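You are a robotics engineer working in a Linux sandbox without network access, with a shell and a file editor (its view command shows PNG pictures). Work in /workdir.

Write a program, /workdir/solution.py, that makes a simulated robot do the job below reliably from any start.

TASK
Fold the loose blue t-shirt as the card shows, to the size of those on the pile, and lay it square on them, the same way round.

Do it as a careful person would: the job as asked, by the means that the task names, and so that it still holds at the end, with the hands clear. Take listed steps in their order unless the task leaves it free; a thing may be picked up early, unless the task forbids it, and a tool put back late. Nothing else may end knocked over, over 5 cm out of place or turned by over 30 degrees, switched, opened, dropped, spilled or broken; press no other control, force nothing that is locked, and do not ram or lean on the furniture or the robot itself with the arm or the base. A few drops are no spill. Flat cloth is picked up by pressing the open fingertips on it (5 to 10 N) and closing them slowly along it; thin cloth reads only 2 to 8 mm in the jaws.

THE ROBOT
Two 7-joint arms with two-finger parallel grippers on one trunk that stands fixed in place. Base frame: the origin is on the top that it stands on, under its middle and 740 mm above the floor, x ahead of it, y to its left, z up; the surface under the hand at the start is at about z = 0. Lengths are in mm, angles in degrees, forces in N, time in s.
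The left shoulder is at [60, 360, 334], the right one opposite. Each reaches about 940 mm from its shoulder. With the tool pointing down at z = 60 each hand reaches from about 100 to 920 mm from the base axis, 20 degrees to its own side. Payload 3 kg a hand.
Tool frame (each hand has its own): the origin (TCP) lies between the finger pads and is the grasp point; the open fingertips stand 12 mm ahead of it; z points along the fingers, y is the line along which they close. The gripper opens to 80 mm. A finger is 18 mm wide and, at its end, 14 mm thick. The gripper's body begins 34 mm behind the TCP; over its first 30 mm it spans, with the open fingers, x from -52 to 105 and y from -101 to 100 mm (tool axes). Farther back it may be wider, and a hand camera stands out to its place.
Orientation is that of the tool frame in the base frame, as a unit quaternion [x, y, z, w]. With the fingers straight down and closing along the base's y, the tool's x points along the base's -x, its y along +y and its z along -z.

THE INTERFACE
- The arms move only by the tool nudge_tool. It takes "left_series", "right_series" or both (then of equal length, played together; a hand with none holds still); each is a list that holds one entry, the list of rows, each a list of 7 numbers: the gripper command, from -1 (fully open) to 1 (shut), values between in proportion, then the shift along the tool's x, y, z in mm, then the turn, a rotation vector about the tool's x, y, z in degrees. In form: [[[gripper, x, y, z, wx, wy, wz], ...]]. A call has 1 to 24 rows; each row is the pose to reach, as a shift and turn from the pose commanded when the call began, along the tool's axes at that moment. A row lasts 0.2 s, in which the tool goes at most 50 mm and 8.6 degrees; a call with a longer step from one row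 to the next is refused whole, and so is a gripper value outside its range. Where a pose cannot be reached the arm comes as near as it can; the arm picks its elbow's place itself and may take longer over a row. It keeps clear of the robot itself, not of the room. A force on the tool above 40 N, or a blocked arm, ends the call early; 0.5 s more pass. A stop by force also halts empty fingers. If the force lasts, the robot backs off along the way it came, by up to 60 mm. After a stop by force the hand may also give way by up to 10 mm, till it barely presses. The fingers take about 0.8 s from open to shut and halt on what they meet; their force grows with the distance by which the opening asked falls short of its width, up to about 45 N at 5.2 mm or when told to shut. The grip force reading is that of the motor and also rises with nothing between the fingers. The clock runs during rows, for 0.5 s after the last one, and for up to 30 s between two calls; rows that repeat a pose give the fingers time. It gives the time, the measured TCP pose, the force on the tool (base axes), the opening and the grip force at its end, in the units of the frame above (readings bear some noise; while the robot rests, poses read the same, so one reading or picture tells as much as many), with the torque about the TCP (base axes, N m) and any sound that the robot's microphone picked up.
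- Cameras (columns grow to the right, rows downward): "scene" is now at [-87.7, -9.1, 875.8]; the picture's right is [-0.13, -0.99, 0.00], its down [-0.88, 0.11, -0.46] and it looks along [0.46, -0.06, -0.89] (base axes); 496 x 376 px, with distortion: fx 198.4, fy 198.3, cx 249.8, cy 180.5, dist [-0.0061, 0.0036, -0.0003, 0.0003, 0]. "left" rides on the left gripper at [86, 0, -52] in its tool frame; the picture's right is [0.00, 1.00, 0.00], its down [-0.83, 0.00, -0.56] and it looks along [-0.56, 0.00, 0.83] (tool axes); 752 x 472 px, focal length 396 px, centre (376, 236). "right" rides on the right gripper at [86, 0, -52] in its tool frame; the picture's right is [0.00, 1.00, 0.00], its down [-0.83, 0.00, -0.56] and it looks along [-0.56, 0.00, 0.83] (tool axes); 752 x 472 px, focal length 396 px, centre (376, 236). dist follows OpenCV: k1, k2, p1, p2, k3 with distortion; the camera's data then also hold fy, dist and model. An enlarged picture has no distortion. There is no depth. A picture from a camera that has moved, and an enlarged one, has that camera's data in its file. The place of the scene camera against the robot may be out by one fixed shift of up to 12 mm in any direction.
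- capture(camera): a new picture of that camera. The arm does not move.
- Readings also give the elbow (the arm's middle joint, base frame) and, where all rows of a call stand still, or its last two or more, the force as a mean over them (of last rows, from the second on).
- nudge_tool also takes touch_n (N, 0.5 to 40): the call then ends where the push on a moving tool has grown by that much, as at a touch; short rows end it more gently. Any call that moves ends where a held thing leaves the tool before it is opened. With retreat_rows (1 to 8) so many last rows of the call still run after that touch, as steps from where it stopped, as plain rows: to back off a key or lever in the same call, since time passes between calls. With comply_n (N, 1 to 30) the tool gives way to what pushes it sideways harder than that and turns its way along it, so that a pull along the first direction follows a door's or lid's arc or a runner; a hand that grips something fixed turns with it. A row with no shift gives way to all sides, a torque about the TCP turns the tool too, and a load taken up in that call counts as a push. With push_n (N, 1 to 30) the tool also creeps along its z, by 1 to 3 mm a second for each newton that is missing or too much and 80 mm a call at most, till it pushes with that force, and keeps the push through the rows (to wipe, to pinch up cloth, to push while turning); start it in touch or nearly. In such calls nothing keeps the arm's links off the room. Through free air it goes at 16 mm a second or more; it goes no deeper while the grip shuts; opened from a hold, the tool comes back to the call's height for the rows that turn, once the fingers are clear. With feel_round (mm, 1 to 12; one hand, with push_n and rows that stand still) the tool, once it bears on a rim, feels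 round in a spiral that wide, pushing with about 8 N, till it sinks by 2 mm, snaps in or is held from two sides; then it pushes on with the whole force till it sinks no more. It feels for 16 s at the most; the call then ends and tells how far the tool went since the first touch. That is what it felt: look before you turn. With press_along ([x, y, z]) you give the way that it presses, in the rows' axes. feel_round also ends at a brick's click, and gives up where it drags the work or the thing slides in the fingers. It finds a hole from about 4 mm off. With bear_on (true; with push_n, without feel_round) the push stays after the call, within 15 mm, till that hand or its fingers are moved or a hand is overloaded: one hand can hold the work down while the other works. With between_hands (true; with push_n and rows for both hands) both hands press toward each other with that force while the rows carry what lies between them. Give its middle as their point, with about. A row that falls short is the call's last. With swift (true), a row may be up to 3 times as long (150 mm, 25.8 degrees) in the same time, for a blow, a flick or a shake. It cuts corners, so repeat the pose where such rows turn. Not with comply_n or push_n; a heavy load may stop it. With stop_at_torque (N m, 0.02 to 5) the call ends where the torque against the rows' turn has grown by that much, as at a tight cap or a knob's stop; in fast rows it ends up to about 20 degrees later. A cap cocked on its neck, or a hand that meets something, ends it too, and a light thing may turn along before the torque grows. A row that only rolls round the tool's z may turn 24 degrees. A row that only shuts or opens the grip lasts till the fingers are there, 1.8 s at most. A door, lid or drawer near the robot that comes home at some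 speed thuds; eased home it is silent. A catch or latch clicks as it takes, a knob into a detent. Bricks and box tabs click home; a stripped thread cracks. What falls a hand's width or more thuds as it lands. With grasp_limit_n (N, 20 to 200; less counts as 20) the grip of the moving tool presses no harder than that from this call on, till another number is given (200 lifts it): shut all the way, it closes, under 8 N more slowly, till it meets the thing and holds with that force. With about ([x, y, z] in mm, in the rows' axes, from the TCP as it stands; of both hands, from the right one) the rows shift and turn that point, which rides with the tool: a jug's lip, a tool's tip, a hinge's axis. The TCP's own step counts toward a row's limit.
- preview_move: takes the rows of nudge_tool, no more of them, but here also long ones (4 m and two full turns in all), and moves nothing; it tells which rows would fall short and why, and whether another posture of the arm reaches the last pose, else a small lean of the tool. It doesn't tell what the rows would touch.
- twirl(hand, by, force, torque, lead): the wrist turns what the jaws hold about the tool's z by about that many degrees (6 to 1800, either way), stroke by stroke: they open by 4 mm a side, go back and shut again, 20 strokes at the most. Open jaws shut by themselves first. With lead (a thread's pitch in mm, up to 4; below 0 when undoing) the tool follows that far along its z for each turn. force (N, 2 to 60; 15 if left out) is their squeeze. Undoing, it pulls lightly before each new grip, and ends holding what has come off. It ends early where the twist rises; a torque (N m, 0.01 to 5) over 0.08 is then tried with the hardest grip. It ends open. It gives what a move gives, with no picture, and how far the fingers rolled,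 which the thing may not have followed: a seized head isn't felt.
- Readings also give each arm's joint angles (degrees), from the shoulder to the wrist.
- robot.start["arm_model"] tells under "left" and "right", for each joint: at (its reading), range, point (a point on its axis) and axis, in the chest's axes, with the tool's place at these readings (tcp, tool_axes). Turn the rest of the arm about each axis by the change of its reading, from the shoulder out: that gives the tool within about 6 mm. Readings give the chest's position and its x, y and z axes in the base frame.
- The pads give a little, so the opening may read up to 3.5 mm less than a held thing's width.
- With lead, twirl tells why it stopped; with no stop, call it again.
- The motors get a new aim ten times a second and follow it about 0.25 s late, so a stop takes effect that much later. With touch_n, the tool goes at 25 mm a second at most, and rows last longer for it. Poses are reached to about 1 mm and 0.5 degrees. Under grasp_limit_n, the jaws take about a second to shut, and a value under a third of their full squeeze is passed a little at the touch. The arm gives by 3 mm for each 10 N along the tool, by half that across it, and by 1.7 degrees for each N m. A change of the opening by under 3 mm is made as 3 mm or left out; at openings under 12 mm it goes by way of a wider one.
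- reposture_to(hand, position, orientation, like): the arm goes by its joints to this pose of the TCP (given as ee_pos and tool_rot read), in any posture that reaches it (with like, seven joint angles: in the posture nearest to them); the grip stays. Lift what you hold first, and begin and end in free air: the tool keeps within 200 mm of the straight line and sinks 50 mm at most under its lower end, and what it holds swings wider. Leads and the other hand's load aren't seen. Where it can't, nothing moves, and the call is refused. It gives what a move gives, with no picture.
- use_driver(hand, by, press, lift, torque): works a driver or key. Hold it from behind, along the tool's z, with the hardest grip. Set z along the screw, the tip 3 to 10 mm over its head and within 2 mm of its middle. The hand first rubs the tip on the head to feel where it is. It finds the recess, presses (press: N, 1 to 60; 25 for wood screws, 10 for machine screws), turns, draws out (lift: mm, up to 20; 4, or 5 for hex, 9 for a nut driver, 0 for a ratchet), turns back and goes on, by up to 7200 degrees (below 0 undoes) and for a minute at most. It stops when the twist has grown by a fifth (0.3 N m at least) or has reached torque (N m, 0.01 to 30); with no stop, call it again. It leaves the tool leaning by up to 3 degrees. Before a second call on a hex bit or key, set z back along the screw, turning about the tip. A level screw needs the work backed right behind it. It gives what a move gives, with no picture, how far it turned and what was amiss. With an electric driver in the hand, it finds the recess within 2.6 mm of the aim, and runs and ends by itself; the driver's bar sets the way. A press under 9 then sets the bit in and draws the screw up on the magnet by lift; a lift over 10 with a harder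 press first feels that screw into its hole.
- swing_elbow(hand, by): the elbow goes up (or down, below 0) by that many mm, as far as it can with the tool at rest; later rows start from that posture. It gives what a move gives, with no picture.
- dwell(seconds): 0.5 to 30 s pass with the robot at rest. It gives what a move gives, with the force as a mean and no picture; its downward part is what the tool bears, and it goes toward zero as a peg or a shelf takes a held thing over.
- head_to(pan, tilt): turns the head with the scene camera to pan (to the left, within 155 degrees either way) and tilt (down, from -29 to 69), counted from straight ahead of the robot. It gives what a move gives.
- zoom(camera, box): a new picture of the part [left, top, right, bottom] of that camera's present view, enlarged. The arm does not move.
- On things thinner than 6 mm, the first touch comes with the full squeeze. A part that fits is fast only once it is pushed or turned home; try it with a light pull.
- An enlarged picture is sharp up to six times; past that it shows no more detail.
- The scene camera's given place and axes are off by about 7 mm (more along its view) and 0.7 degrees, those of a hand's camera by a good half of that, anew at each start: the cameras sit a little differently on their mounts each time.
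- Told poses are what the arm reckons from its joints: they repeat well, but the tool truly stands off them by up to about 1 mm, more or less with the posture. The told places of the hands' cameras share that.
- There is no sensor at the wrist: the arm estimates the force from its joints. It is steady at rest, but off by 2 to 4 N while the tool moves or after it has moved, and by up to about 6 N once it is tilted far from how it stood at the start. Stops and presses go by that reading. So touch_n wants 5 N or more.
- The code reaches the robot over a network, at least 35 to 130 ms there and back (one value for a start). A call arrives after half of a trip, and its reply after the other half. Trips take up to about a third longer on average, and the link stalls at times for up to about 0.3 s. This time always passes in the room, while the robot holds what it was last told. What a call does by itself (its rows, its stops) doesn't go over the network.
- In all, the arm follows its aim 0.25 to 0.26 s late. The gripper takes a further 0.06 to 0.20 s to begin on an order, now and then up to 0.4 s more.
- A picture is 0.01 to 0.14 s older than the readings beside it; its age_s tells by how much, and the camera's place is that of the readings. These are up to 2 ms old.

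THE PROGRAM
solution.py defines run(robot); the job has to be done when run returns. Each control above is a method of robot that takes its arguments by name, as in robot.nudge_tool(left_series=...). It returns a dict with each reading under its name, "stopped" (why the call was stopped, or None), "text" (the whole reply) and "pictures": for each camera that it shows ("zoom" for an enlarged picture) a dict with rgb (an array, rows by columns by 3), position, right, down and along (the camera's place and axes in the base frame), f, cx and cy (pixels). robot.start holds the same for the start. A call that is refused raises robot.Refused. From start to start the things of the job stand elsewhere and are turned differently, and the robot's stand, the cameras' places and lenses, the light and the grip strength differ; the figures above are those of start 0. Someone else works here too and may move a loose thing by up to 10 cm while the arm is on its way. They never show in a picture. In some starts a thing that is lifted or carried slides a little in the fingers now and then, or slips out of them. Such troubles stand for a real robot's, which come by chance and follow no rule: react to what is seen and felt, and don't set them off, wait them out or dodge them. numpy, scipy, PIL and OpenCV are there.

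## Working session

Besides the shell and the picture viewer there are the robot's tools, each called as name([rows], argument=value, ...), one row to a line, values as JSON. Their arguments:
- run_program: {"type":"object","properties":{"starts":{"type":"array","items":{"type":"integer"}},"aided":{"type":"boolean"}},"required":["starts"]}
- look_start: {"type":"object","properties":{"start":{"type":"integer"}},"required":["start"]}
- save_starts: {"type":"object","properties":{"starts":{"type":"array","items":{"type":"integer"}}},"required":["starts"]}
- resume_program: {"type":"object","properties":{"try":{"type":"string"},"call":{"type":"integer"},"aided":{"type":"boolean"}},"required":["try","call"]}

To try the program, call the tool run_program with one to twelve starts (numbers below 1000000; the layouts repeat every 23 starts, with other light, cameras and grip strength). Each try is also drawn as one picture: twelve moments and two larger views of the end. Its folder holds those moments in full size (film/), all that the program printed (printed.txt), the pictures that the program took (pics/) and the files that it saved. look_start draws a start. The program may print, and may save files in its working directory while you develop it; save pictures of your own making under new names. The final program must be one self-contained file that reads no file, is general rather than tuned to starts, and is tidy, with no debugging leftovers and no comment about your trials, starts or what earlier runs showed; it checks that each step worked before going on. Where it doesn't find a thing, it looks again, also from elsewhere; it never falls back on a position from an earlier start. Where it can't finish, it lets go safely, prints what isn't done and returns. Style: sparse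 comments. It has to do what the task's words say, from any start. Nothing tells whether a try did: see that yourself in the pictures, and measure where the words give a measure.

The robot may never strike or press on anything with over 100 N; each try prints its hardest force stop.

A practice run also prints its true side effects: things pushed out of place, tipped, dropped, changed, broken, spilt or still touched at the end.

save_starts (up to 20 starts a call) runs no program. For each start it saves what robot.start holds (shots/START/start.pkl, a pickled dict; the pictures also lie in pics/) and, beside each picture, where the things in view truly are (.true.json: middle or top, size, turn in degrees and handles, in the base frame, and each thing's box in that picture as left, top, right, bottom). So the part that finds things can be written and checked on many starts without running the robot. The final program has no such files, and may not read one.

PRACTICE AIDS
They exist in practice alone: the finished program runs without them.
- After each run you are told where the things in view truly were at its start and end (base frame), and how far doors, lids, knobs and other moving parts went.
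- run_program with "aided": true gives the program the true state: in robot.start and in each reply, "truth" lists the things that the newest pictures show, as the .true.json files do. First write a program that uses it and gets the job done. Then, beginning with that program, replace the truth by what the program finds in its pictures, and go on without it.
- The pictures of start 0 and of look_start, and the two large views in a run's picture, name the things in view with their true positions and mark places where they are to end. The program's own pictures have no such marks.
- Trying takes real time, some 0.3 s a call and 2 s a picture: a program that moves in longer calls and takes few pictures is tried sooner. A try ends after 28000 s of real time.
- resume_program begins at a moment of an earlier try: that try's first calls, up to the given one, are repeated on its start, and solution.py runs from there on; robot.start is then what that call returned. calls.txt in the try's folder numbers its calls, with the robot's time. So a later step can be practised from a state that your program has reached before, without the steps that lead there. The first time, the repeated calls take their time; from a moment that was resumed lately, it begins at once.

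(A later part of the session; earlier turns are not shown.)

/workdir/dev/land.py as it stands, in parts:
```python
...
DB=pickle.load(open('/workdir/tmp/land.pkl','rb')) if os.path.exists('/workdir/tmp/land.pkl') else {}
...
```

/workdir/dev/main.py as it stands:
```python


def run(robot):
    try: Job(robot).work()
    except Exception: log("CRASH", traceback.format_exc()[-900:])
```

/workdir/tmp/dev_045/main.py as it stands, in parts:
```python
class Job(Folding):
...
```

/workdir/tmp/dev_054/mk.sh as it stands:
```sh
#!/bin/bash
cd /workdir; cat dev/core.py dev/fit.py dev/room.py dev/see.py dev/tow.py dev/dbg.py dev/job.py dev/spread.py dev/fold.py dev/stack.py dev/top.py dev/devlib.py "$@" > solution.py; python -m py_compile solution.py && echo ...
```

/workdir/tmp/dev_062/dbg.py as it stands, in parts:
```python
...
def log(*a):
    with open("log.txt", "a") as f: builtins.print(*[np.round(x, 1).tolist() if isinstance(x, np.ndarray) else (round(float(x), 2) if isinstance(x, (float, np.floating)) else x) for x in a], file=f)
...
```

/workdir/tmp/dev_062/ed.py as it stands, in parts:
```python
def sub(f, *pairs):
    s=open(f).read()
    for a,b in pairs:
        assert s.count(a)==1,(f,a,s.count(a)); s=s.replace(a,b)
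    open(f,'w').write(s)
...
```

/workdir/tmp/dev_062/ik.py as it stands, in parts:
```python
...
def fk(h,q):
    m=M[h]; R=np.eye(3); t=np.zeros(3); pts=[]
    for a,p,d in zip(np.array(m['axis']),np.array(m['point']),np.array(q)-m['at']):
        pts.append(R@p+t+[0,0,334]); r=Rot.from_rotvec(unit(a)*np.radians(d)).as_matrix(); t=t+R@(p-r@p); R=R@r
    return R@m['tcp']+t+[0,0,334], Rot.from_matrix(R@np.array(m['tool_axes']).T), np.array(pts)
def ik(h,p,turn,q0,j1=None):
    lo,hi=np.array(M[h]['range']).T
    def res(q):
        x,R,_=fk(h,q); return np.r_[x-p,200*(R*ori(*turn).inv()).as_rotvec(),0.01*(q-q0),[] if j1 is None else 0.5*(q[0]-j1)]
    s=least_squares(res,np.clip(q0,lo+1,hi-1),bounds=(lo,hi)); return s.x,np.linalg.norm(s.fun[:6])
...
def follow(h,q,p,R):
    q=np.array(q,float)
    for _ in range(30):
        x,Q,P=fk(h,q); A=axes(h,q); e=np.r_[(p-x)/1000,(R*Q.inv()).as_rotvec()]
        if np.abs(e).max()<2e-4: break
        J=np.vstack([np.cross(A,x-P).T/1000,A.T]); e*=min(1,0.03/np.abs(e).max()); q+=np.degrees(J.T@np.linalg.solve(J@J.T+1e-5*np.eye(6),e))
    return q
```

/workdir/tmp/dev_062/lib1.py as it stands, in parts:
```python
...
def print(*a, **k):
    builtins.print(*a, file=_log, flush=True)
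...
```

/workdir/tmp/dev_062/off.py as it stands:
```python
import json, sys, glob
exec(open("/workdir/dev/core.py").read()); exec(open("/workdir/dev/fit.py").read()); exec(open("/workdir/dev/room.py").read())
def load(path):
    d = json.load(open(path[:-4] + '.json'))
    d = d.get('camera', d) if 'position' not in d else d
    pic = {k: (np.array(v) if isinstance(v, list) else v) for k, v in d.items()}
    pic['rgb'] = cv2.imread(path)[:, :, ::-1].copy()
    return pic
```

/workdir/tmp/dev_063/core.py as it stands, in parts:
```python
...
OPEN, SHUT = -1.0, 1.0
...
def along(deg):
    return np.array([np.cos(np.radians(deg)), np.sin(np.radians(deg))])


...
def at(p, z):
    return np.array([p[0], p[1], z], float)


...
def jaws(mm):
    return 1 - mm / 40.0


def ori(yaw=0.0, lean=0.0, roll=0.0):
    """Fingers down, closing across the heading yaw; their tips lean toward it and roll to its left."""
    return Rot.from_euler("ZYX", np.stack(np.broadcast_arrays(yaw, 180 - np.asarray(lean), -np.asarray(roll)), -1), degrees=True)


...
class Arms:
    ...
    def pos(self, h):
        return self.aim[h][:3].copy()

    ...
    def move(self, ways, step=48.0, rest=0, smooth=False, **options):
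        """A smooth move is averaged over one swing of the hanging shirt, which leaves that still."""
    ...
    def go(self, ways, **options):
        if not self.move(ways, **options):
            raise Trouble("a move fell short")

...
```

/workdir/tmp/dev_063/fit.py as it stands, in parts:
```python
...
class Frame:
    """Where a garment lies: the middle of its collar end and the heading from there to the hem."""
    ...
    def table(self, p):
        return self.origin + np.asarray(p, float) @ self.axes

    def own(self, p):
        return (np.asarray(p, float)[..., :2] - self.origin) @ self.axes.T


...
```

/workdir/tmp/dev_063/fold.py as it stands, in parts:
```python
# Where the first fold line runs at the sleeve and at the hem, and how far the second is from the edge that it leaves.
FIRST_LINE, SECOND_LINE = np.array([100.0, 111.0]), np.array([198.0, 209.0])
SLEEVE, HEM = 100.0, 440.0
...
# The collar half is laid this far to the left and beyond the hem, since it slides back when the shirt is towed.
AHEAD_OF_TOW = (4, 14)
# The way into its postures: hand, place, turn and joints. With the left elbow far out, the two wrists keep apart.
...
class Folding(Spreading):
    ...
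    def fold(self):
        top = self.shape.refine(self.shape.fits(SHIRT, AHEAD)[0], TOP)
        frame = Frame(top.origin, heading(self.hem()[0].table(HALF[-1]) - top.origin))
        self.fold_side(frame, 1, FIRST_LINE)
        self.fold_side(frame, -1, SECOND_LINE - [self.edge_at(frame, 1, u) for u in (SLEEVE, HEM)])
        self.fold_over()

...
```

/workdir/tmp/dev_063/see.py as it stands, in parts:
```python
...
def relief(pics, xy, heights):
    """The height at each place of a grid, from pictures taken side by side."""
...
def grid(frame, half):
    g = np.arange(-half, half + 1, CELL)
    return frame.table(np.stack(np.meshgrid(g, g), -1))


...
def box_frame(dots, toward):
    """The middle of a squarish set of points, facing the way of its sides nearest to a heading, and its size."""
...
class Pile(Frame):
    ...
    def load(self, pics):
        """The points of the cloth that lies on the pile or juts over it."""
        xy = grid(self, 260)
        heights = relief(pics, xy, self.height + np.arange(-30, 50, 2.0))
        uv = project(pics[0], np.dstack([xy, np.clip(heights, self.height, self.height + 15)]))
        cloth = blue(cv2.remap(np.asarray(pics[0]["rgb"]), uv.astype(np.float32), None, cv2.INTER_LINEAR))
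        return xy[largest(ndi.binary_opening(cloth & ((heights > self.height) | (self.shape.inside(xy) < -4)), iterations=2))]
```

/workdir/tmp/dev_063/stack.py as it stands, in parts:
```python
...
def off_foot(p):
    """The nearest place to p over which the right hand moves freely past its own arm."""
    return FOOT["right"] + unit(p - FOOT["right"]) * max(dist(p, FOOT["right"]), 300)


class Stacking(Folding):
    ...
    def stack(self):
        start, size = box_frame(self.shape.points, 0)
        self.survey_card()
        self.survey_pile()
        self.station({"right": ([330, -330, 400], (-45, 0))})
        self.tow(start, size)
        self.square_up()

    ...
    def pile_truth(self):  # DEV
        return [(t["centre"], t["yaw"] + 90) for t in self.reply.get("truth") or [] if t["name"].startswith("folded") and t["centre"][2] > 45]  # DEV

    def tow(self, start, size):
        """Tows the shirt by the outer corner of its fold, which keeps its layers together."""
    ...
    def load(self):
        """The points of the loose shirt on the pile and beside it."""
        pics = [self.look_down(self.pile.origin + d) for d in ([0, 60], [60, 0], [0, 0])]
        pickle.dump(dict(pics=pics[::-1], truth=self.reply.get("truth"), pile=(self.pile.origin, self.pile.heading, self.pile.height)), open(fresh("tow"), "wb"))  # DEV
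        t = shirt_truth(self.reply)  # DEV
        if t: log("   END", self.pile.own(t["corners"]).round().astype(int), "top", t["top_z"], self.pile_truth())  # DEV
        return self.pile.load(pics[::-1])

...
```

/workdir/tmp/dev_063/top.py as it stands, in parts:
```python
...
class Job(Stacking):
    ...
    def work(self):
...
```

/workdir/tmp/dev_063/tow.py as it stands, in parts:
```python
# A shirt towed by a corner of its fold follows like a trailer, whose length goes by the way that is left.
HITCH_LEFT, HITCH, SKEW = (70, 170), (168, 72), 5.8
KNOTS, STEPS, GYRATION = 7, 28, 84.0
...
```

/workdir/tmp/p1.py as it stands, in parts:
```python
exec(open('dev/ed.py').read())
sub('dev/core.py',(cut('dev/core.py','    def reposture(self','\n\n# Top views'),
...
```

```bash
cd /workdir; for d in runs/06[23]_start*; do echo -n "$(basename $d) "; grep -B3 "^TOW" $d/log.txt | grep -E "pinch|^TOW|fine" | sed -E 's/  pinch [0-9.]+ //; s/  fine right//' | tr '\n' ' ' | cut -c1-330; echo; done; cat tmp/t53.py; python tmp/t53.py pack runs/063_start*
```

```text
062_start100  [0.0, -2.0] [4.5, -2.8] {'right': ([470.0, -56.3, 20.2], 7.3, 10.1)} TOW [550.3, 40.4] 6.34 [213.1, 240.5] [-88.4, -91.9] [35.4, -632.5] 811.15 

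062_start105  [-4.0, -6.0] [2.7, -10.6] {'right': ([474.4, -100.7, 20.0], 4.9, 6.5)} TOW [567.3, -16.8] -4.01 [208.5, 231.1] [-91.4, -88.6] [34.1, -699.8] 754.95 

062_start107  [0.0, -2.0] [2.2, -4.0] {'right': ([415.1, -88.9, 19.9], 5.4, 7.2)} TOW [522.9, -8.3] -4.97 [218.2, 243.3] [-91.3, -101.9] [19.8, -730.4] 771.96 

062_start108  [-8.0, -4.0] [-5.6, -2.2] {'right': ([474.9, -104.9, 20.9], 7.0, 7.8)} TOW [568.1, -18.5] 1.29 [211.3, 241.6] [-84.9, -97.6] [22.9, -680.7] 744.69 

062_start109  [4.0, -2.0] [5.7, -1.5] {'right': ([462.3, -95.1, 20.4], 6.0, 9.3)} TOW [565.9, -25.8] -1.85 [206.5, 244.1] [-73.6, -102.7] [36.6, -688.3] 789.16  [4.0, -2.0] [6.3, -0.5] {'right': ([473.0, -122.9, 20.3], 5.5, 10.4)} TOW [570.7, -36.4] -0.57 [213.4, 236.8] [-88.7, -98.9] [38.3, -703.6] 770.59 

062_start112  [-2.0, -6.0] [1.6, -3.7] {'right': ([482.6, -114.1, 21.1], 7.0, 10.1)} TOW [573.0, -26.0] 0.0 [220.0, 238.0] [-89.7, -92.7] [69.8, -683.2] 739.09 

062_start113  [-2.0, -4.0] [1.6, -5.2] {'right': ([474.6, -74.5, 20.6], 6.2, 10.4)} TOW [563.0, 16.7] 6.34 [211.4, 240.7] [-82.1, -99.7] [41.1, -643.0] 818.54 

062_start114  [-2.0, -6.0] [5.0, -6.6] {'right': ([489.6, -103.6, 20.2], 6.5, 9.1)} TOW [575.7, -18.0] 2.23 [209.5, 230.4] [-83.3, -91.2] [181.1, -763.9] 756.24 

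062_start93  [-4.0, 0.0] [-2.0, 0.0] {'right': ([457.6, -104.2, 19.4], 7.0, 6.9)} TOW [558.8, -24.8] -1.66 [209.2, 237.6] [-83.5, -100.4] [117.5, -694.4] 683.23  [-4.0, 0.0] [-1.7, -0.4] {'right': ([468.3, -118.2, 20.8], 7.4, 7.5)} TOW [566.0, -29.0] 0.0 [218.0, 240.0] [-90.7, -99.7] [120.1, -701.3] 678.68 

062_start96  [-2.0, -6.0] [0.7, -4.6] {'right': ([473.8, -104.4, 20.0], 6.5, 7.4)} TOW [572.0, -16.0] 0.0 [216.0, 240.0] [-89.6, -99.6] [84.2, -723.5] 771.39 

062_start97  [-2.0, -2.0] [3.0, -7.1] {'right': ([466.1, -101.0, 20.1], 6.1, 8.2)} TOW [562.0, -13.0] 0.0 [218.0, 240.0] [-89.0, -97.3] [107.5, -686.7] 686.91 

062_start99  [0.0, -4.0] [2.9, -5.1] {'right': ([459.7, -84.1, 20.1], 7.1, 10.8)} TOW [562.4, -12.1] -2.12 [213.0, 243.8] [-76.9, -101.9] [24.8, -673.8] 746.21 

063_start1012  [-8.0, -4.0] [-4.1, -3.3] {'right': ([455.3, -131.9, 24.1], 4.1, 5.2)} TOW [546.9, -38.1] 4.24 [212.9, 239.7] [-87.3, -98.1] [-79.6, -678.5] 813.22 

063_start1014  [0.0, -4.0] [4.0, -2.4] {'right': ([481.9, -122.6, 20.1], 3.5, 9.3)} TOW [567.0, -22.0] 7.28 [215.6, 243.2] [-90.2, -98.9] [67.5, -648.3] 776.31 

063_start1015  [-2.0, 8.0] [0.7, 5.4] {'right': ([415.8, -108.3, 20.4], 7.0, 9.6)} TOW [517.7, -29.0] -2.05 [211.1, 238.9] [-84.4, -100.3] [28.0, -652.3] 737.94 

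063_start1018  [-6.0, -4.0] [-3.2, -3.2] {'right': ([465.1, -93.0, 19.9], 5.3, 7.6)} TOW [562.0, -8.0] 0.0 [212.0, 244.0] [-86.7, -98.7] [79.2, -641.6] 764.69 

063_start1020  [-2.0, -10.0] [1.4, -7.3] {'right': ([465.0, -69.8, 20.1], 7.7, 6.7)} TOW [553.3, 25.6] 5.86 [214.6, 238.6] [-87.0, -98.9] [31.0, -632.9] 805.29  [0.0, -8.0] [3.4, -7.6] {'right': ([464.3, -74.9, 20.1], 3.6, 9.0)} TOW [542.2, 29.7] 9.46 [215.0, 243.0] [-91.3, -95.8] [32.1, -636.8] 799.74 

063_start1021  [2.0, -2.0] [6.2, -4.2] {'right': ([431.4, -89.8, 20.2], 5.5, 7.9)} TOW [529.6, -13.1] -2.05 [210.4, 241.5] [-81.2, -97.4] [-69.8, -696.8] 838.11 

063_start1023  [0.0, -6.0] [6.0, -6.0] {'right': ([470.5, -47.0, 20.2], 6.2, 8.5)} TOW [542.3, 57.1] 12.09 [208.7, 237.3] [-88.0, -94.0] [10.7, -647.1] 862.57 

063_start1024  [-2.0, -12.0] [2.1, -11.9] {'right': ([440.3, -111.9, 20.4], 7.4, 9.3)} TOW [524.3, -27.7] 0.81 [212.8, 236.9] [-84.6, -87.3] [-56.6, -708.9] 842.65 

063_start1026  [4.0, -8.0] [4.2, -6.6] {'right': ([458.7, -61.1, 20.0], 7.8, 8.6)} TOW [551.0, 25.8] 6.63 [203.1, 244.0] [-77.1, -103.5] [104.4, -686.7] 768.51 

063_start1027  [0.0, -6.0] [3.1, -8.9] {'right': ([433.3, -90.3, 20.3], 6.1, 10.4)} TOW [533.8, -6.2] -1.68 [211.0, 239.7] [-88.7, -100.4] [24.7, -722.9] 769.34 

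063_start1030  [2.0, -4.0] [7.6, -1.6] {'right': ([437.7, -97.0, 20.4], 6.8, 9.8)} TOW [533.7, -21.0] -1.91 [210.2, 241.3] [-79.9, -94.8] [-18.3, -672.8] 771.52 

063_start1033  [4.0, -2.0] [6.7, -0.8] {'right': ([455.2, -71.2, 20.8], 7.2, 8.5)} TOW [553.3, 13.1] 0.92 [206.6, 243.9] [-84.4, -101.2] [36.9, -640.6] 808.4 

exec(open('/workdir/dev/off.py').read()); exec(open('/workdir/dev/see.py').read()); import pickle,glob
ims=[]
for f in sys.argv[2:]:
    k=sorted(glob.glob(f+f'/k*_{sys.argv[1]}.pkl'))
    if not k: continue
    d=pickle.load(open(k[-1],'rb')); pic=d['pic']; top=top_view(pic); room=Room(d['wall'],Frame(*d['card']))
    F,size=box_frame(points(ndi.binary_fill_holes(largest(blue(top)&room.free))),0)
    g=np.arange(160,-160,-1.0); xy=F.table(np.stack(np.meshgrid(g,g),-1))
    im=cv2.remap(np.asarray(pic['rgb']),project(pic,np.dstack([xy,np.full(xy.shape[:2],8)])).astype(np.float32),None,cv2.INTER_CUBIC)[:,:,::-1].astype(np.float32)
    b=warmth(im[:,:,::-1])<-0.3; m=np.median(im[...,0][b]); im=np.where(b[...,None],im*(im[...,0]/m)[...,None]**1.2*170/m,im*0.8).clip(0,255).astype(np.uint8)
    cv2.rectangle(im,(160-107,160-122),(160+107,160+122),(0,255,0),1); cv2.putText(im,f.split('start')[-1],(2,14),0,.5,(0,255,255),1); ims.append(im)
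ims+=[ims[0]*0]*(-len(ims)%4); cv2.imwrite('tmp/m.png',np.vstack([np.hstack(ims[i:i+4]) for i in range(0,len(ims),4)]))
```

View /workdir/tmp/m.png

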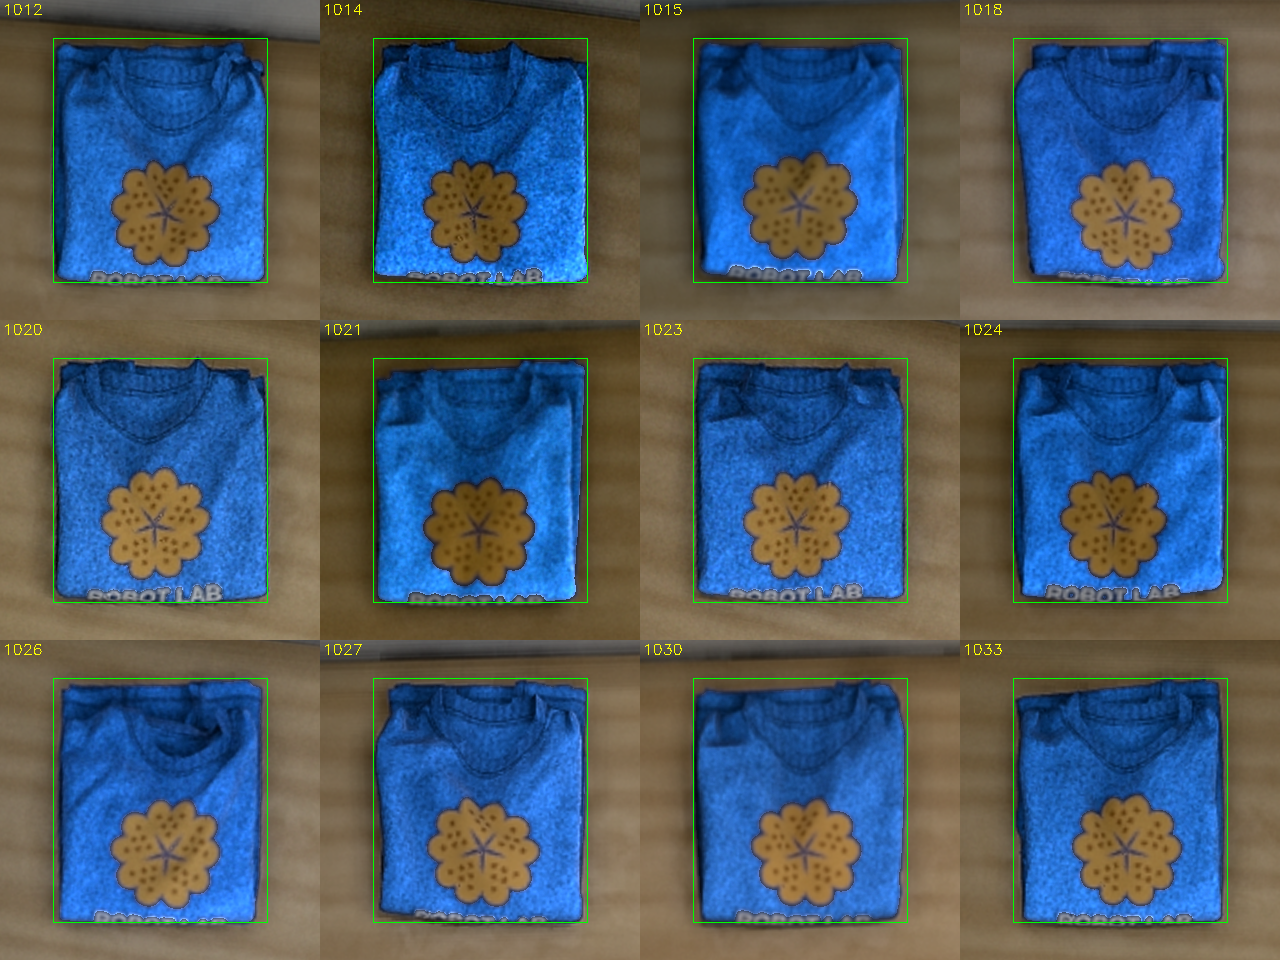

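```bash
cd /workdir; cat > tmp/t67.py <<'E'
import sys; sys.argv=sys.argv[:1]
exec(open('/workdir/dev/land.py').read())
for (f,n),d in DB.items():
    t=next((t for t in d['truth'] or [] if t['name']=='blue t-shirt'),None); pics=pickle.load(open(f+f"/tow{d['k']}.pkl",'rb'))['pics']; P=Frame(*d['p']['pile'][:2]); H=d['p']['pile'][2]
    B,size=box_frame(P.table(d['own']),P.heading); xy=grid(B,130); Z=relief(pics,xy,H+np.arange(-10,70,1.0)); own=B.own(xy); m=(abs(own)<size/2-10).all(-1); z=ndi.gaussian_filter(Z,2)[m]
    print(f[5:],n,'H',H,'p10,50,90,99.5',np.percentile(z,[10,50,90,99.5]).round().tolist(),'up',round(np.percentile(z,99.5)-np.median(z)),'true top',t and t['top_z'],t and round(t['top_z']-np.percentile(z,99.5)))
E
python tmp/t67.py
```

```text
062_start100 0 H 62.0 p10,50,90,99.5 [72.0, 88.0, 98.0, 108.0] up 21 true top 108.0 0
062_start105 0 H 61.0 p10,50,90,99.5 [77.0, 90.0, 96.0, 106.0] up 17 true top 109.0 3
062_start107 0 H 63.0 p10,50,90,99.5 [70.0, 85.0, 93.0, 96.0] up 11 true top 99.0 3
062_start108 0 H 63.0 p10,50,90,99.5 [68.0, 82.0, 90.0, 97.0] up 14 true top 104.0 7
062_start109 1 H 60.0 p10,50,90,99.5 [70.0, 84.0, 91.0, 98.0] up 14 true top 103.0 5
062_start112 0 H 60.0 p10,50,90,99.5 [73.0, 87.0, 93.0, 108.0] up 21 true top 105.0 -3
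062_start113 0 H 62.0 p10,50,90,99.5 [73.0, 87.0, 95.0, 101.0] up 15 true top 101.0 0
062_start114 0 H 63.0 p10,50,90,99.5 [75.0, 85.0, 93.0, 97.0] up 12 true top 97.0 0
062_start93 0 H 60.0 p10,50,90,99.5 [70.0, 84.0, 97.0, 102.0] up 18 true top 103.0 1
062_start93 1 H 61.0 p10,50,90,99.5 [69.0, 81.0, 91.0, 99.0] up 18 true top 103.0 4
062_start96 0 H 64.0 p10,50,90,99.5 [71.0, 85.0, 93.0, 102.0] up 17 true top 103.0 1
062_start97 0 H 62.0 p10,50,90,99.5 [71.0, 84.0, 90.0, 93.0] up 9 true top 96.0 3
062_start99 0 H 62.0 p10,50,90,99.5 [70.0, 86.0, 94.0, 100.0] up 14 true top 103.0 3
063_start1012 0 H 65.0 p10,50,90,99.5 [74.0, 89.0, 96.0, 106.0] up 17 true top None None
063_start1014 0 H 62.0 p10,50,90,99.5 [71.0, 85.0, 94.0, 97.0] up 12 true top None None
063_start1015 0 H 61.0 p10,50,90,99.5 [75.0, 89.0, 98.0, 103.0] up 13 true top None None
063_start1018 0 H 60.0 p10,50,90,99.5 [72.0, 84.0, 95.0, 106.0] up 22 true top None None
063_start1020 0 H 60.0 p10,50,90,99.5 [72.0, 87.0, 94.0, 104.0] up 17 true top None None
063_start1020 1 H 63.0 p10,50,90,99.5 [72.0, 83.0, 93.0, 101.0] up 18 true top None None
063_start1021 0 H 64.0 p10,50,90,99.5 [75.0, 89.0, 97.0, 104.0] up 15 true top None None
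063_start1023 0 H 63.0 p10,50,90,99.5 [74.0, 88.0, 95.0, 98.0] up 10 true top None None
063_start1024 0 H 62.0 p10,50,90,99.5 [74.0, 86.0, 97.0, 108.0] up 22 true top None None
063_start1026 0 H 62.0 p10,50,90,99.5 [73.0, 85.0, 93.0, 96.0] up 11 true top None None
063_start1027 0 H 64.0 p10,50,90,99.5 [71.0, 83.0, 91.0, 95.0] up 12 true top None None
063_start1030 0 H 63.0 p10,50,90,99.5 [73.0, 86.0, 93.0, 100.0] up 15 true top None None
063_start1033 0 H 60.0 p10,50,90,99.5 [72.0, 85.0, 94.0, 102.0] up 16 true top None None
```

```bash
cd /workdir; python - <<'E'
exec(open('dev/ed.py').read())
sub('dev/fold.py',('np.array([100.0, 111.0]), np.array([198.0, 209.0])','np.array([90.0, 101.0]), np.array([198.0, 210.0])'),('AHEAD_OF_TOW = (4, 14)','AHEAD_OF_TOW = (8, 14)'))
sub('dev/tow.py',('(70, 170), (168, 72), 5.8','(70, 170), (163, 64), 6.4'))
sub('dev/stack.py',('''if t: log("   END", self.pile.own(t["corners"]).round().astype(int), "top", t["top_z"], self.pile_truth())''','''if t: log("   END", self.pile.own(t["corners"]).round().astype(int), "top", t["top_z"], "neck", self.pile.own(t["neck"]).round(), self.pile_truth()); self.pics = pics[::-1]'''))
open('dev/e35.py','w').write('''

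def peaks(j):
    dots = j.load(); B, size = box_frame(dots, j.pile.heading); xy = grid(B, 130)
    Z = ndi.gaussian_filter(relief(j.pics, xy, j.pile.height + np.arange(-10, 70, 1.0)), 3); m = (abs(B.own(xy)) < size / 2 - 12).all(-1)
    log("RELIEF", np.percentile(Z[m], [10, 50, 90, 100]), size); out = []
    for _ in range(3):
        k = np.unravel_index(np.where(m, Z, 0).argmax(), Z.shape); out.append((xy[k], Z[k])); m &= np.linalg.norm(xy - xy[k], axis=-1) > 40
    return out
def run(robot):
    try:
        j = Job(robot); j.work(); log("PATTING")
        for rnd in range(2):
            for p, z in peaks(j)[:1 + 2 * rnd]:
                H = j.pile.height
                turn, margin = j.room.turn("right", [at(p, H + 14), at(p, H + 75)], {y: 0 for y in range(-90, 61, 30)})
                log("PAT", j.pile.own(p), z, np.array(turn), margin)
                if margin < 0: continue
                if j.pos("right")[2] > 300: j.go({"right": [(at(off_foot(p), 400), (turn[0], 0), jaws(14)), (at((off_foot(p) + p) / 2, 240), turn)]})
                j.go({"right": (at(p, H + 75), turn)}); j.go({"right": (at(p, H + 45),)})
                j.move({"right": [(at(p, H + z),) for z in (35, 28, 22, 18, 14)]}, touch_n=14); log("   pressed to", j.now["right_ee_pos"][2] - 12 - H, j.now["right_wrist_force"])
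                j.go({"right": (at(p, H + 80),)})
            j.move({"right": (at(off_foot(j.pos("right")[:2]), 400), (j.turn("right")[0], 0), OPEN)})
        peaks(j)
    except Exception: log("CRASH", traceback.format_exc()[-900:])
''')
E
grep -n "truth" dev/mock.py | head -5; dev/mk.sh dev/main.py; T=250 LOAD=runs/060_start83 python dev/mock.py 0 runs/052_start9/k03_s1.pkl T2 flat half strip pack; sed -i 's/; self.pics = pics\[::-1\]  # DEV/  # DEV\n        self.pics = pics[::-1]  # DEV/' dev/stack.py; grep -n "self.pics" dev/stack.py; dev/mk.sh dev/e35.py; T=250 LOAD=runs/060_start83 python dev/mock.py 0 runs/052_start9/k03_s1.pkl T2 flat half strip pack; grep -E -A6 "CRASH|Error|ROUND|PATTING" tmp/mock/log.txt | head -20; dev/sum.sh 063 "STATE|TROUBLE|SHORT|tight" 130 | grep -A16 -E "1018|1020|1023|1024" | head -90
```

```text
ok
Done: the shirt lies folded and square on the pile.
83:        self.pics = pics[::-1]  # DEV
ok
Done: the shirt lies folded and square on the pile.
PATTING
RELIEF [53.4, 54.0, 54.2, 63.3] [210.0, 236.0]
PAT [-61.0, -92.0] 63.28 [-90.0, -6.0] 15.5
   pressed to 2.0 [0.0, 0.0, 0.0]
RELIEF [53.4, 54.0, 54.2, 63.3] [210.0, 236.0]
PAT [-61.0, -92.0] 63.28 [-90.0, -6.0] 15.5
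   pressed to 2.0 [0.0, 0.0, 0.0]
== 063_start1018
6.1 STATE 0 area 0.21 up None body None frame None sleeves False
55.2 STATE 1 area 0.55 up False body None frame 330 sleeves True
84.7 STATE 2 area 0.42 up None body None frame None sleeves False
129.7 STATE 3 area 0.81 up False body 184 frame 184 sleeves True
180.5 STATE 4 area 0.69 up False body None frame 318 sleeves True
190.7 TROUBLE the cloth is not in the fingers
200.4 STATE 5 area 0.64 up False body None frame 319 sleeves True
253.2 STATE 6 area 0.72 up False body None frame 321 sleeves True
280.4 STATE 7 area 0.84 up False body 0 frame 0 sleeves True
313.2 STATE 8 area 0.98 up False body 0 frame 0 sleeves True
== 063_start1020
6.4 STATE 0 area 0.21 up None body None frame None sleeves False
53.7 STATE 1 area 0.56 up None body None frame None sleeves False
101.9 STATE 2 area 0.54 up None body None frame None sleeves False
151.9 STATE 3 area 0.59 up None body None frame None sleeves False
196.2 STATE 4 area 0.62 up None body None frame None sleeves False
240.8 STATE 5 area 0.59 up None body None frame None sleeves False
289.1 STATE 6 area 0.77 up True body None frame 44 sleeves True
334.6 STATE 7 area 0.74 up False body None frame 318 sleeves True
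366.3 STATE 8 area 0.82 up False body 1 frame 1 sleeves True
397.9 STATE 9 area 0.98 up False body 6 frame 6 sleeves True
621.7 STATE 0 area 0.26 up None body None frame None sleeves False
671.9 STATE 1 area 0.6 up None body None frame None sleeves False
717.1 STATE 2 area 0.6 up False body None frame 46 sleeves True
745.5 STATE 3 area 0.85 up False body -1 frame -1 sleeves True
776.2 STATE 4 area 0.97 up False body 5 frame 5 sleeves True
== 063_start1021
--
== 063_start1023
6.2 STATE 0 area 0.2 up None body None frame None sleeves False
55.0 STATE 1 area 0.63 up False body None frame 316 sleeves True
81.7 STATE 2 area 0.84 up False body 2 frame 2 sleeves True
113.5 STATE 3 area 0.98 up False body 11 frame 11 sleeves True
202.3 SHORT left [316.4, 98.3, 86.2, -85.6, 14.1, 0.0] aim [610.7, 159.4, 32.0, -24.6, 18.0, 0.0] [-30.6, -97.6, 99.7, 161.2, 115.
202.3 SHORT right [382.5, -63.9, 92.2, 104.3, 12.1, -0.2] aim [631.7, -0.8, 32.0, 49.4, 18.0, 0.0] [54.6, 10.5, -9.5, 149.6, 42.4,
202.3 TROUBLE a move fell short
203.3 SHORT left [316.3, 98.6, 98.7, -85.6, 14.1, 0.0] aim [316.4, 98.3, 136.2, -85.6, 14.1, 0.0] [-30.5, -98.7, 97.4, 161.6, 113.
203.3 SHORT right [382.2, -64.0, 117.4, 103.9, 11.9, 0.3] aim [382.5, -63.9, 142.2, 104.3, 12.1, 0.0] [56.1, 5.8, -12.4, 150.8, 34
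204.1 SHORT left [316.1, 98.7, 98.7, -85.6, 14.1, 0.0] aim [316.3, 130.0, 380.0, -85.6, 14.1, 0.0] [-30.5, -98.7, 97.4, 161.6, 113
204.1 SHORT right [382.4, -64.4, 117.6, 103.9, 11.9, 0.3] aim [382.2, -130.0, 380.0, 103.9, 11.9, 0.0] [56.1, 5.8, -12.4, 150.8, 3
205.4 SHORT left [316.1, 99.0, 98.6, -85.6, 14.1, 0.0] aim [440.0, 70.0, 620.0, 0.0, -27.0, 0.0] [-30.5, -98.6, 97.4, 161.6, 113.8
205.4 SHORT right [380.6, -91.7, 141.1, 96.0, 11.4, -0.1] aim [360.0, -420.0, 430.0, 0.0, 0.0, 0.0] [55.3, -1.5, -15.1, 155.9, 25.
217.8 STATE 0 area 0.41 up None body None frame None sleeves False
267.9 STATE 1 area 0.72 up False body None frame 45 sleeves True
295.0 STATE 2 area 0.84 up False body -2 frame -2 sleeves True
--
== 063_start1024
6.3 STATE 0 area 0.2 up None body None frame None sleeves False
54.5 STATE 1 area 0.55 up None body None frame None sleeves False
105.6 STATE 2 area 0.55 up False body None frame 193 sleeves True
153.4 STATE 3 area 0.66 up False body None frame 29 sleeves True
182.9 STATE 4 area 0.75 up False body -1 frame -1 sleeves True
221.4 STATE 5 area 0.93 up False body 1 frame 1 sleeves True
325.1 STATE 0 area 0.29 up None body None frame None sleeves False
375.8 STATE 1 area 0.45 up None body None frame None sleeves False
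425.5 STATE 2 area 0.56 up None body None frame None sleeves False
475.1 STATE 3 area 0.63 up True body None frame 330 sleeves True
522.3 STATE 4 area 0.76 up False body None frame 317 sleeves True
554.4 STATE 5 area 0.74 up False body -2 frame -2 sleeves True
587.3 STATE 6 area 0.97 up False body -1 frame -1 sleeves True
== 063_start1026
6.0 STATE 0 area 0.21 up None body None frame None sleeves False
52.9 STATE 1 area 0.63 up False body None frame 319 sleeves True
```

```bash
cd /workdir; awk '$1>172 && $1<216' runs/063_start1023/trace.txt | sed -E 's/e\[[^]]*\]//g; s/F\[[^]]*\]//g' | cut -c1-210; for d in runs/063_start*; do grep -E "repost left \[(29|30|31)" $d/trace.txt | cut -d' ' -f1,7- | tr '\n' ' '; echo; done
```

```text
172.3 w1140 n4 {} l [342.4, 150.0, 90.2]  q[22, 2, 6, 164, -59, 9, 97] w79.8 g0.0 
174.6 w1143 n9 {} l [341.3, 150.2, 380.3]  q[40, -43, 1, 152, -10, 63, 54] w79.8 g0.1  | r [469.1, -130.0, 379.9]  q[29, -16, 0, 128, 0, 67, 19] w79.8 g0.0 
176.8 w1145 n8 {} l [440.2, 70.0, 619.7]  q[39, 11, -12, 59, 19, 133, 37] w79.8 g0.1  | r [359.5, -420.1, 429.7]  q[14, -50, -18, 145, -14, 84, 4] w79.8 g0.1 
178.3 repost left [440.2, 70.1, 620.1] q[21, 11, 11, 60, 16, 132, 40] None
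179.9 w1149 n4 {} l [299.9, 150.6, 539.3]  q[22, -42, 12, 125, 8, 96, 31] w79.8 g0.0 
183.0 repost left [300.3, -55.1, 345.2] q[-30, 12, 95, 114, -12, 86, 2] None
185.4 repost left [309.9, 120.1, 230.4] q[-77, 72, 103, 157, -48, 64, -62] None
189.1 repost right [310.0, -119.8, 229.7] q[40, -23, -6, 160, 30, 52, -121] None
191.2 w1161 n5 {} l [239.9, 89.6, 104.6]  q[-56, 30, 83, 172, -31, 8, -65] w39.8 g0.1  | r [287.9, -92.8, 104.6]  q[48, 1, -5, 158, 45, 37, -144] w39.8 g0.0 
195.3 w1172 n2 {} l [172.6, 69.0, 39.8]  q[-48, -20, 122, 163, 110, 38, -152] w39.8 g0.1  | r [225.8, -103.0, 39.6]  q[51, 11, 2, 161, 70, 28, -161] w39.8 g0.0 
196.7 w1183 n3 {'touch_n': 16} l [172.6, 68.9, 18.6]  q[-50, -27, 126, 161, 115, 43, -155] w39.8 g0.0  | r [225.7, -102.7, 18.9]  q[50, 16, 4, 158, 75, 26, -167] w39.8 g0.0 
198.1 w1199 n2 {} l [173.1, 68.4, 18.7]  q[-50, -27, 126, 161, 115, 43, -155] w3.1 g26.3  | r [225.7, -102.2, 19.2]  q[51, 16, 4, 158, 75, 26, -167] w3.1 g27.4 
202.3 w1258 n16 {} l [316.4, 98.3, 86.2]  q[-31, -98, 100, 161, 116, 96, -96] w2.8 g26.6  | r [382.5, -63.9, 92.2]  q[55, 10, -10, 150, 42, 18, -99] w3.1 g27.0 
203.3 w1269 n3 {} l [316.3, 98.6, 98.7]  q[-30, -99, 97, 162, 114, 98, -96] w39.8 g0.1  | r [382.2, -64.0, 117.4]  q[56, 6, -12, 151, 34, 21, -92] w40.0 g0.1 
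204.1 w1276 n7 {} l [316.1, 98.7, 98.7]  q[-30, -99, 97, 162, 114, 98, -96] w39.8 g0.0  | r [382.4, -64.4, 117.6]  q[56, 6, -12, 151, 34, 21, -92] w40.0 g0.1 
205.4 w1280 n14 {} l [316.1, 99.0, 98.6]  q[-30, -99, 97, 162, 114, 98, -96] w79.8 g0.0  | r [380.6, -91.7, 141.1]  q[55, -2, -15, 156, 26, 21, -80] w80.1 g0.1 
210.8 repost left [440.0, 69.4, 620.2] q[18, 11, 14, 60, 16, 132, 41] None
214.2 repost right [360.7, -419.6, 429.5] q[-10, -47, -1, 145, -1, 82, -10] None
215.7 w1290 n2 {} l [439.9, 69.5, 620.1]  q[18, 11, 14, 60, 16, 131, 41] w39.8 g0.1  | r [360.7, -419.6, 429.4]  q[-10, -47, -1, 145, -1, 82, -10] w40.0 g0.0 
193.6 q[-30, 12, 95, 114, -12, 86, 2] None 196.1 q[-77, 72, 103, 157, -47, 64, -62] None 
107.5 q[29, -2, 18, 165, 2, 17, 91] None 240.1 q[-30, 12, 95, 115, -12, 86, 2] None 242.6 q[-77, 72, 103, 157, -48, 64, -62] None 
189.2 q[-30, 12, 95, 114, -12, 86, 2] None 191.6 q[-77, 71, 103, 157, -48, 64, -63] None 
379.4 q[-30, 12, 95, 114, -12, 86, 2] None 381.9 q[-77, 72, 103, 157, -48, 64, -62] None 
463.8 q[-30, 12, 96, 115, -12, 86, 2] None 466.2 q[-77, 72, 103, 157, -48, 64, -62] None 627.2 q[17, 1, 30, 161, -2, 19, 54] None 840.1 q[-29, 12, 95, 114, -12, 86, 2] None 842.6 q[-77, 72, 103, 157, -48, 64, -62] None 
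180.2 q[-30, 12, 95, 114, -12, 86, 2] None 182.6 q[-77, 71, 103, 157, -47, 64, -63] None 
183.0 q[-30, 12, 95, 114, -12, 86, 2] None 185.4 q[-77, 72, 103, 157, -48, 64, -62] None 387.6 q[-30, 12, 96, 115, -12, 86, 2] None 390.1 q[-77, 72, 103, 157, -48, 64, -62] None 
288.0 q[-30, 12, 95, 114, -12, 86, 2] None 290.5 q[-77, 72, 103, 157, -48, 64, -62] None 651.6 q[-29, 12, 94, 114, -12, 86, 3] None 654.1 q[-77, 72, 103, 157, -47, 64, -63] None 
180.3 q[-29, 12, 94, 114, -12, 86, 2] None 182.8 q[-77, 71, 103, 157, -47, 64, -63] None 
161.2 q[51, 32, 18, 112, -35, 37, 94] None 196.4 q[-30, 12, 95, 114, -12, 86, 3] None 198.9 q[-77, 72, 103, 157, -48, 64, -62] None 
165.6 q[47, 33, 22, 112, -38, 39, 95] None 200.0 q[-30, 12, 96, 115, -12, 86, 2] None 202.4 q[-77, 72, 103, 157, -48, 64, -63] None 
187.0 q[-30, 12, 95, 114, -13, 86, 3] None 189.5 q[-77, 71, 103, 157, -47, 64, -62] None 
```

```bash
cd /workdir; for d in runs/06[23]_start*; do awk '/repost right \[3(09|10)/{c=4; next} c>0{c--; if(c!=1) printf "%s ", $0; if(c==0) print ""}' $d/trace.txt | sed -E 's/e\[[^]]*\]//g; s/F\[[^]]*\]//g; s/\| r [^w]*w[0-9.]+ g[0-9.]+//g; s/[0-9.]+ w[0-9]+ n[0-9]+ \{[^}]*\} l //g; s/w[0-9.]+ g[0-9.]+//g; s/ +/ /g' | cut -c1-120; done
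cat > tmp/t68.py <<'E'
exec(open('/workdir/dev/ik.py').read())
ROLL = [(0.14, 65, 118, 20), (0.45, 100, 85, 10), (0.72, 115, 55, 12), (1, 32, 37, 18)]
def path(h,q,ways):
    out=[q]; x,R,_=fk(h,q); a=np.array(ways[0],float)
    for b in np.array(ways[1:],float):
        for s in np.linspace(0,1,6)[1:]:
            w=a+(b-a)*s; q=follow(h,q,w[:3],ori(w[3],w[4])); out.append(q)
        a=b
    return np.array(out)
def test(hd,gx,gy,yawf,lean=26,E=(-77,72,103,157,-48,64,-62),P=(310,120,230,-135,26)):
    g=np.array([gx,gy]); d=along(hd); y0=yawf(hd); goal=g+435*d
    Q=path('left',np.array(E,float),[P,(*(g+70*d),104,y0,lean),(*g,40,y0,lean),(*g,18,y0,lean)]+[(*(g+t*(goal-g)),z,hd-y,l) for t,z,y,l in ROLL])
    return Q
if __name__=='__main__':
  for hd in (-10,0,6,12):
    for gx,gy in ((175,60),(175,95),(160,80),(200,70)):
        print(hd,gx,gy,end=' ')
        for f in (lambda h:h-135,lambda h:-135,lambda h:-140+0*h):
            Q=test(hd,gx,gy,f); print('| j6min',Q[:,5].min().round(),'j4max',Q[:,3].max().round(),'j5',Q[15,4].round(),'j2',Q[:,1].min().round(),Q[:,1].max().round(),end=' ')
        print()
E
python tmp/t68.py
```

```text
[240.2, 91.0, 104.6] q[39, -5, 15, 166, 70, 28, -138] [181.0, 80.4, 39.8] q[-26, -52, 106, 166, 114, 69, -145] [181.9, 8
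[243.8, 79.6, 105.1] q[-53, 34, 80, 169, -37, 12, -64] [190.1, 68.3, 39.5] q[-7, 30, 44, 170, -28, -12, -66] [191.1, 67.
117.8 w380 n11 {} r [282.8, 177.1, 103.4] q[36, 30, 33, 120, -39, 37, 97] 118.9 repost right [282.8, 176.8, 103.5] q[49,
[271.8, 64.0, 104.9] q[-55, 63, 76, 157, -68, 40, -51] [205.0, 57.6, 39.9] q[-41, 62, 60, 158, -91, 30, -32] [206.6, 56.
[241.9, 80.8, 104.8] q[-61, 72, 77, 161, -75, 50, -49] [171.5, 81.6, 39.9] q[-54, 78, 60, 163, -100, 47, -36] [172.5, 80
[278.9, 44.1, 104.4] q[-50, 62, 75, 154, -68, 38, -46] [204.4, 38.6, 39.5] q[-36, 62, 59, 155, -92, 27, -25] [204.7, 38.
[272.9, 65.0, 104.6] q[-55, 64, 76, 157, -67, 42, -53] [209.5, 63.7, 39.7] q[-43, 63, 60, 158, -88, 31, -38] [210.9, 62.
[272.3, 47.7, 104.9] q[-51, 63, 76, 155, -68, 40, -50] [210.9, 42.6, 39.9] q[-38, 63, 60, 155, -88, 29, -34] [210.8, 42.
[269.8, 66.9, 104.5] q[-56, 63, 76, 158, -68, 41, -51] [200.8, 68.9, 39.6] q[-43, 62, 59, 159, -92, 30, -33] [202.0, 68.
[285.9, 48.3, 104.9] q[-52, 63, 76, 154, -67, 40, -49] [216.8, 48.4, 39.5] q[-39, 62, 60, 156, -88, 29, -32] [218.2, 48.
[265.2, 72.9, 104.7] q[-58, 61, 76, 160, -70, 37, -46] [196.6, 65.0, 39.2] q[-42, 62, 58, 159, -97, 27, -24] [198.0, 63.
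[281.0, 64.0, 104.6] q[-55, 63, 76, 156, -68, 41, -51] [213.4, 58.3, 39.5] q[-42, 63, 60, 157, -90, 30, -33] [213.9, 57.
220.6 w738 n4 {} r [309.0, -714.8, 480.4] q[-55, -12, 9, 109, -18, 101, -47] 224.5 w741 n10 {} r [330.4, -329.8, 399.6] 
253.8 w864 n3 {} r [368.6, -664.9, 479.8] q[-51, -9, 13, 106, -15, 104, -39] 254.8 repost right [369.3, -664.3, 479.8] q
[278.0, 60.5, 104.3] q[-54, 64, 76, 156, -67, 42, -52] [204.0, 60.9, 40.0] q[-42, 62, 60, 158, -89, 30, -35] [204.4, 60.
[283.4, 45.9, 104.3] q[-51, 63, 76, 154, -67, 40, -49] [207.7, 45.5, 39.3] q[-38, 62, 59, 156, -90, 28, -30] [208.6, 44.
[275.0, 61.8, 104.6] q[-55, 63, 76, 157, -69, 40, -49] [208.3, 55.7, 39.5] q[-40, 62, 59, 157, -91, 29, -31] [209.1, 55.
[273.7, 77.5, 105.1] q[-58, 64, 77, 158, -68, 42, -53] [200.0, 71.9, 40.0] q[-44, 63, 59, 160, -92, 31, -34] [201.2, 71.
[275.3, 74.9, 104.6] q[-58, 63, 77, 158, -67, 42, -54] [208.9, 76.0, 40.0] q[-46, 63, 60, 159, -89, 32, -39] [209.8, 75.
[251.9, 47.7, 104.0] q[-51, 62, 76, 157, -70, 38, -45] [181.2, 39.6, 39.3] q[-34, 62, 59, 157, -95, 28, -23] [180.7, 39.
[268.4, 34.6, 104.8] q[-48, 60, 75, 155, -70, 35, -40] [203.3, 22.9, 39.5] q[-32, 61, 59, 153, -94, 26, -19] [203.5, 23.
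[239.7, 58.6, 104.5] q[-53, 62, 76, 160, -70, 39, -48] [171.7, 65.9, 38.9] q[-40, 62, 58, 160, -95, 29, -30] [171.8, 64.
[281.2, 75.5, 105.0] q[-58, 64, 77, 157, -68, 43, -54] [204.4, 75.5, 39.8] q[-46, 63, 60, 160, -91, 32, -36] [205.1, 75.
[643.6, 378.9, 35.9] q[2, 34, -3, 122, 14, 20, -40] [643.8, 379.1, 15.7] q[1, 37, -2, 120, 14, 18, -41] [643.2, 378.9, 1
[253.5, 83.4, 104.6] q[-54, 34, 80, 168, -37, 14, -66] [186.0, 70.8, 39.6] q[-7, 30, 45, 170, -27, -12, -68] [187.7, 70.
[242.6, 81.5, 105.0] q[-54, 34, 81, 169, -36, 13, -65] [176.1, 68.8, 39.7] q[-6, 30, 46, 172, -20, -14, -71] [176.9, 68.
[236.3, 72.9, 104.6] q[-60, 76, 76, 161, -80, 52, -44] [169.2, 74.2, 39.7] q[-52, 77, 60, 163, -102, 45, -30] [170.7, 73
[239.9, 89.6, 104.6] q[-56, 30, 83, 172, -31, 8, -65] [172.6, 69.0, 39.8] q[-48, -20, 122, 163, 110, 38, -152] [173.1, 6
[235.0, 88.4, 105.0] q[-56, 30, 84, 172, -27, 8, -68] [172.8, 70.2, 39.6] q[-4, 31, 47, 173, -14, -18, -72] [173.7, 69.9
[239.5, 60.0, 104.1] q[-57, 70, 75, 160, -79, 44, -38] [174.2, 47.0, 39.1] q[-43, 73, 60, 159, -102, 39, -20] [174.5, 46
[230.5, 63.6, 104.8] q[-57, 73, 76, 161, -80, 49, -41] [167.0, 54.0, 40.5] q[-45, 75, 61, 160, -101, 42, -26] [166.2, 53
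[260.0, 100.6, 104.4] q[-60, 37, 81, 168, -39, 19, -70] [203.1, 87.6, 39.7] q[-17, 31, 48, 170, -30, -7, -73] [203.0, 87
[241.2, 78.6, 104.5] q[-63, 81, 76, 161, -82, 57, -44] [173.3, 69.8, 39.3] q[-54, 83, 60, 162, -103, 51, -31] [174.7, 68
[238.7, 77.1, 104.9] q[-62, 77, 76, 161, -80, 53, -45] [172.8, 75.7, 39.5] q[-56, 82, 60, 163, -102, 51, -33] [173.3, 74
[250.8, 72.7, 104.6] q[-57, 61, 76, 161, -72, 37, -45] [189.7, 66.7, 39.5] q[-42, 62, 58, 160, -97, 28, -25] [190.0, 65.
-10 175 60 | j6min 32.0 j4max 159.0 j5 -92.0 j2 52.0 72.0 | j6min 27.0 j4max 160.0 j5 -100.0 j2 49.0 72.0 | j6min 29.0 j4max 160.0 j5 -96.0 j2 51.0 72.0 
-10 175 95 | j6min 35.0 j4max 164.0 j5 -94.0 j2 54.0 72.0 | j6min 30.0 j4max 164.0 j5 -102.0 j2 51.0 72.0 | j6min 32.0 j4max 164.0 j5 -98.0 j2 53.0 72.0 
-10 160 80 | j6min 32.0 j4max 163.0 j5 -96.0 j2 53.0 72.0 | j6min 28.0 j4max 164.0 j5 -105.0 j2 49.0 72.0 | j6min 30.0 j4max 163.0 j5 -100.0 j2 51.0 72.0 
-10 200 70 | j6min 35.0 j4max 159.0 j5 -88.0 j2 54.0 72.0 | j6min 29.0 j4max 159.0 j5 -96.0 j2 51.0 72.0 | j6min 31.0 j4max 159.0 j5 -91.0 j2 52.0 72.0 
0 175 60 | j6min 28.0 j4max 161.0 j5 -100.0 j2 49.0 72.0 | j6min 28.0 j4max 161.0 j5 -100.0 j2 49.0 72.0 | j6min 30.0 j4max 160.0 j5 -96.0 j2 51.0 72.0 
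0 175 95 | j6min 31.0 j4max 165.0 j5 -102.0 j2 52.0 72.0 | j6min 31.0 j4max 165.0 j5 -102.0 j2 52.0 72.0 | j6min 33.0 j4max 164.0 j5 -98.0 j2 54.0 72.0 
0 160 80 | j6min 29.0 j4max 165.0 j5 -105.0 j2 51.0 72.0 | j6min 29.0 j4max 165.0 j5 -105.0 j2 51.0 72.0 | j6min 31.0 j4max 164.0 j5 -100.0 j2 52.0 72.0 
0 200 70 | j6min 29.0 j4max 160.0 j5 -96.0 j2 51.0 72.0 | j6min 29.0 j4max 160.0 j5 -96.0 j2 51.0 72.0 | j6min 32.0 j4max 159.0 j5 -92.0 j2 52.0 72.0 
6 175 60 | j6min 26.0 j4max 162.0 j5 -107.0 j2 48.0 72.0 | j6min 28.0 j4max 161.0 j5 -101.0 j2 50.0 72.0 | j6min 30.0 j4max 161.0 j5 -96.0 j2 51.0 72.0 
6 175 95 | j6min 29.0 j4max 166.0 j5 -108.0 j2 51.0 72.0 | j6min 31.0 j4max 165.0 j5 -103.0 j2 53.0 72.0 | j6min 33.0 j4max 165.0 j5 -98.0 j2 55.0 72.0 
6 160 80 | j6min 27.0 j4max 166.0 j5 -111.0 j2 50.0 72.0 | j6min 29.0 j4max 165.0 j5 -105.0 j2 52.0 72.0 | j6min 31.0 j4max 164.0 j5 -100.0 j2 53.0 72.0 
6 200 70 | j6min 27.0 j4max 161.0 j5 -102.0 j2 49.0 72.0 | j6min 30.0 j4max 160.0 j5 -96.0 j2 51.0 72.0 | j6min 32.0 j4max 159.0 j5 -92.0 j2 52.0 72.0 
12 175 60 | j6min 25.0 j4max 164.0 j5 -113.0 j2 48.0 72.0 | j6min 29.0 j4max 162.0 j5 -101.0 j2 51.0 72.0 | j6min 30.0 j4max 161.0 j5 -96.0 j2 52.0 72.0 
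12 175 95 | j6min 28.0 j4max 168.0 j5 -114.0 j2 51.0 72.0 | j6min 32.0 j4max 166.0 j5 -103.0 j2 55.0 72.0 | j6min 34.0 j4max 166.0 j5 -98.0 j2 56.0 72.0 
12 160 80 | j6min 26.0 j4max 167.0 j5 -117.0 j2 50.0 72.0 | j6min 30.0 j4max 166.0 j5 -105.0 j2 54.0 72.0 | j6min 32.0 j4max 165.0 j5 -101.0 j2 55.0 72.0 
12 200 70 | j6min 26.0 j4max 162.0 j5 -108.0 j2 49.0 72.0 | j6min 30.0 j4max 160.0 j5 -96.0 j2 52.0 72.0 | j6min 32.0 j4max 160.0 j5 -92.0 j2 53.0 72.0 
```

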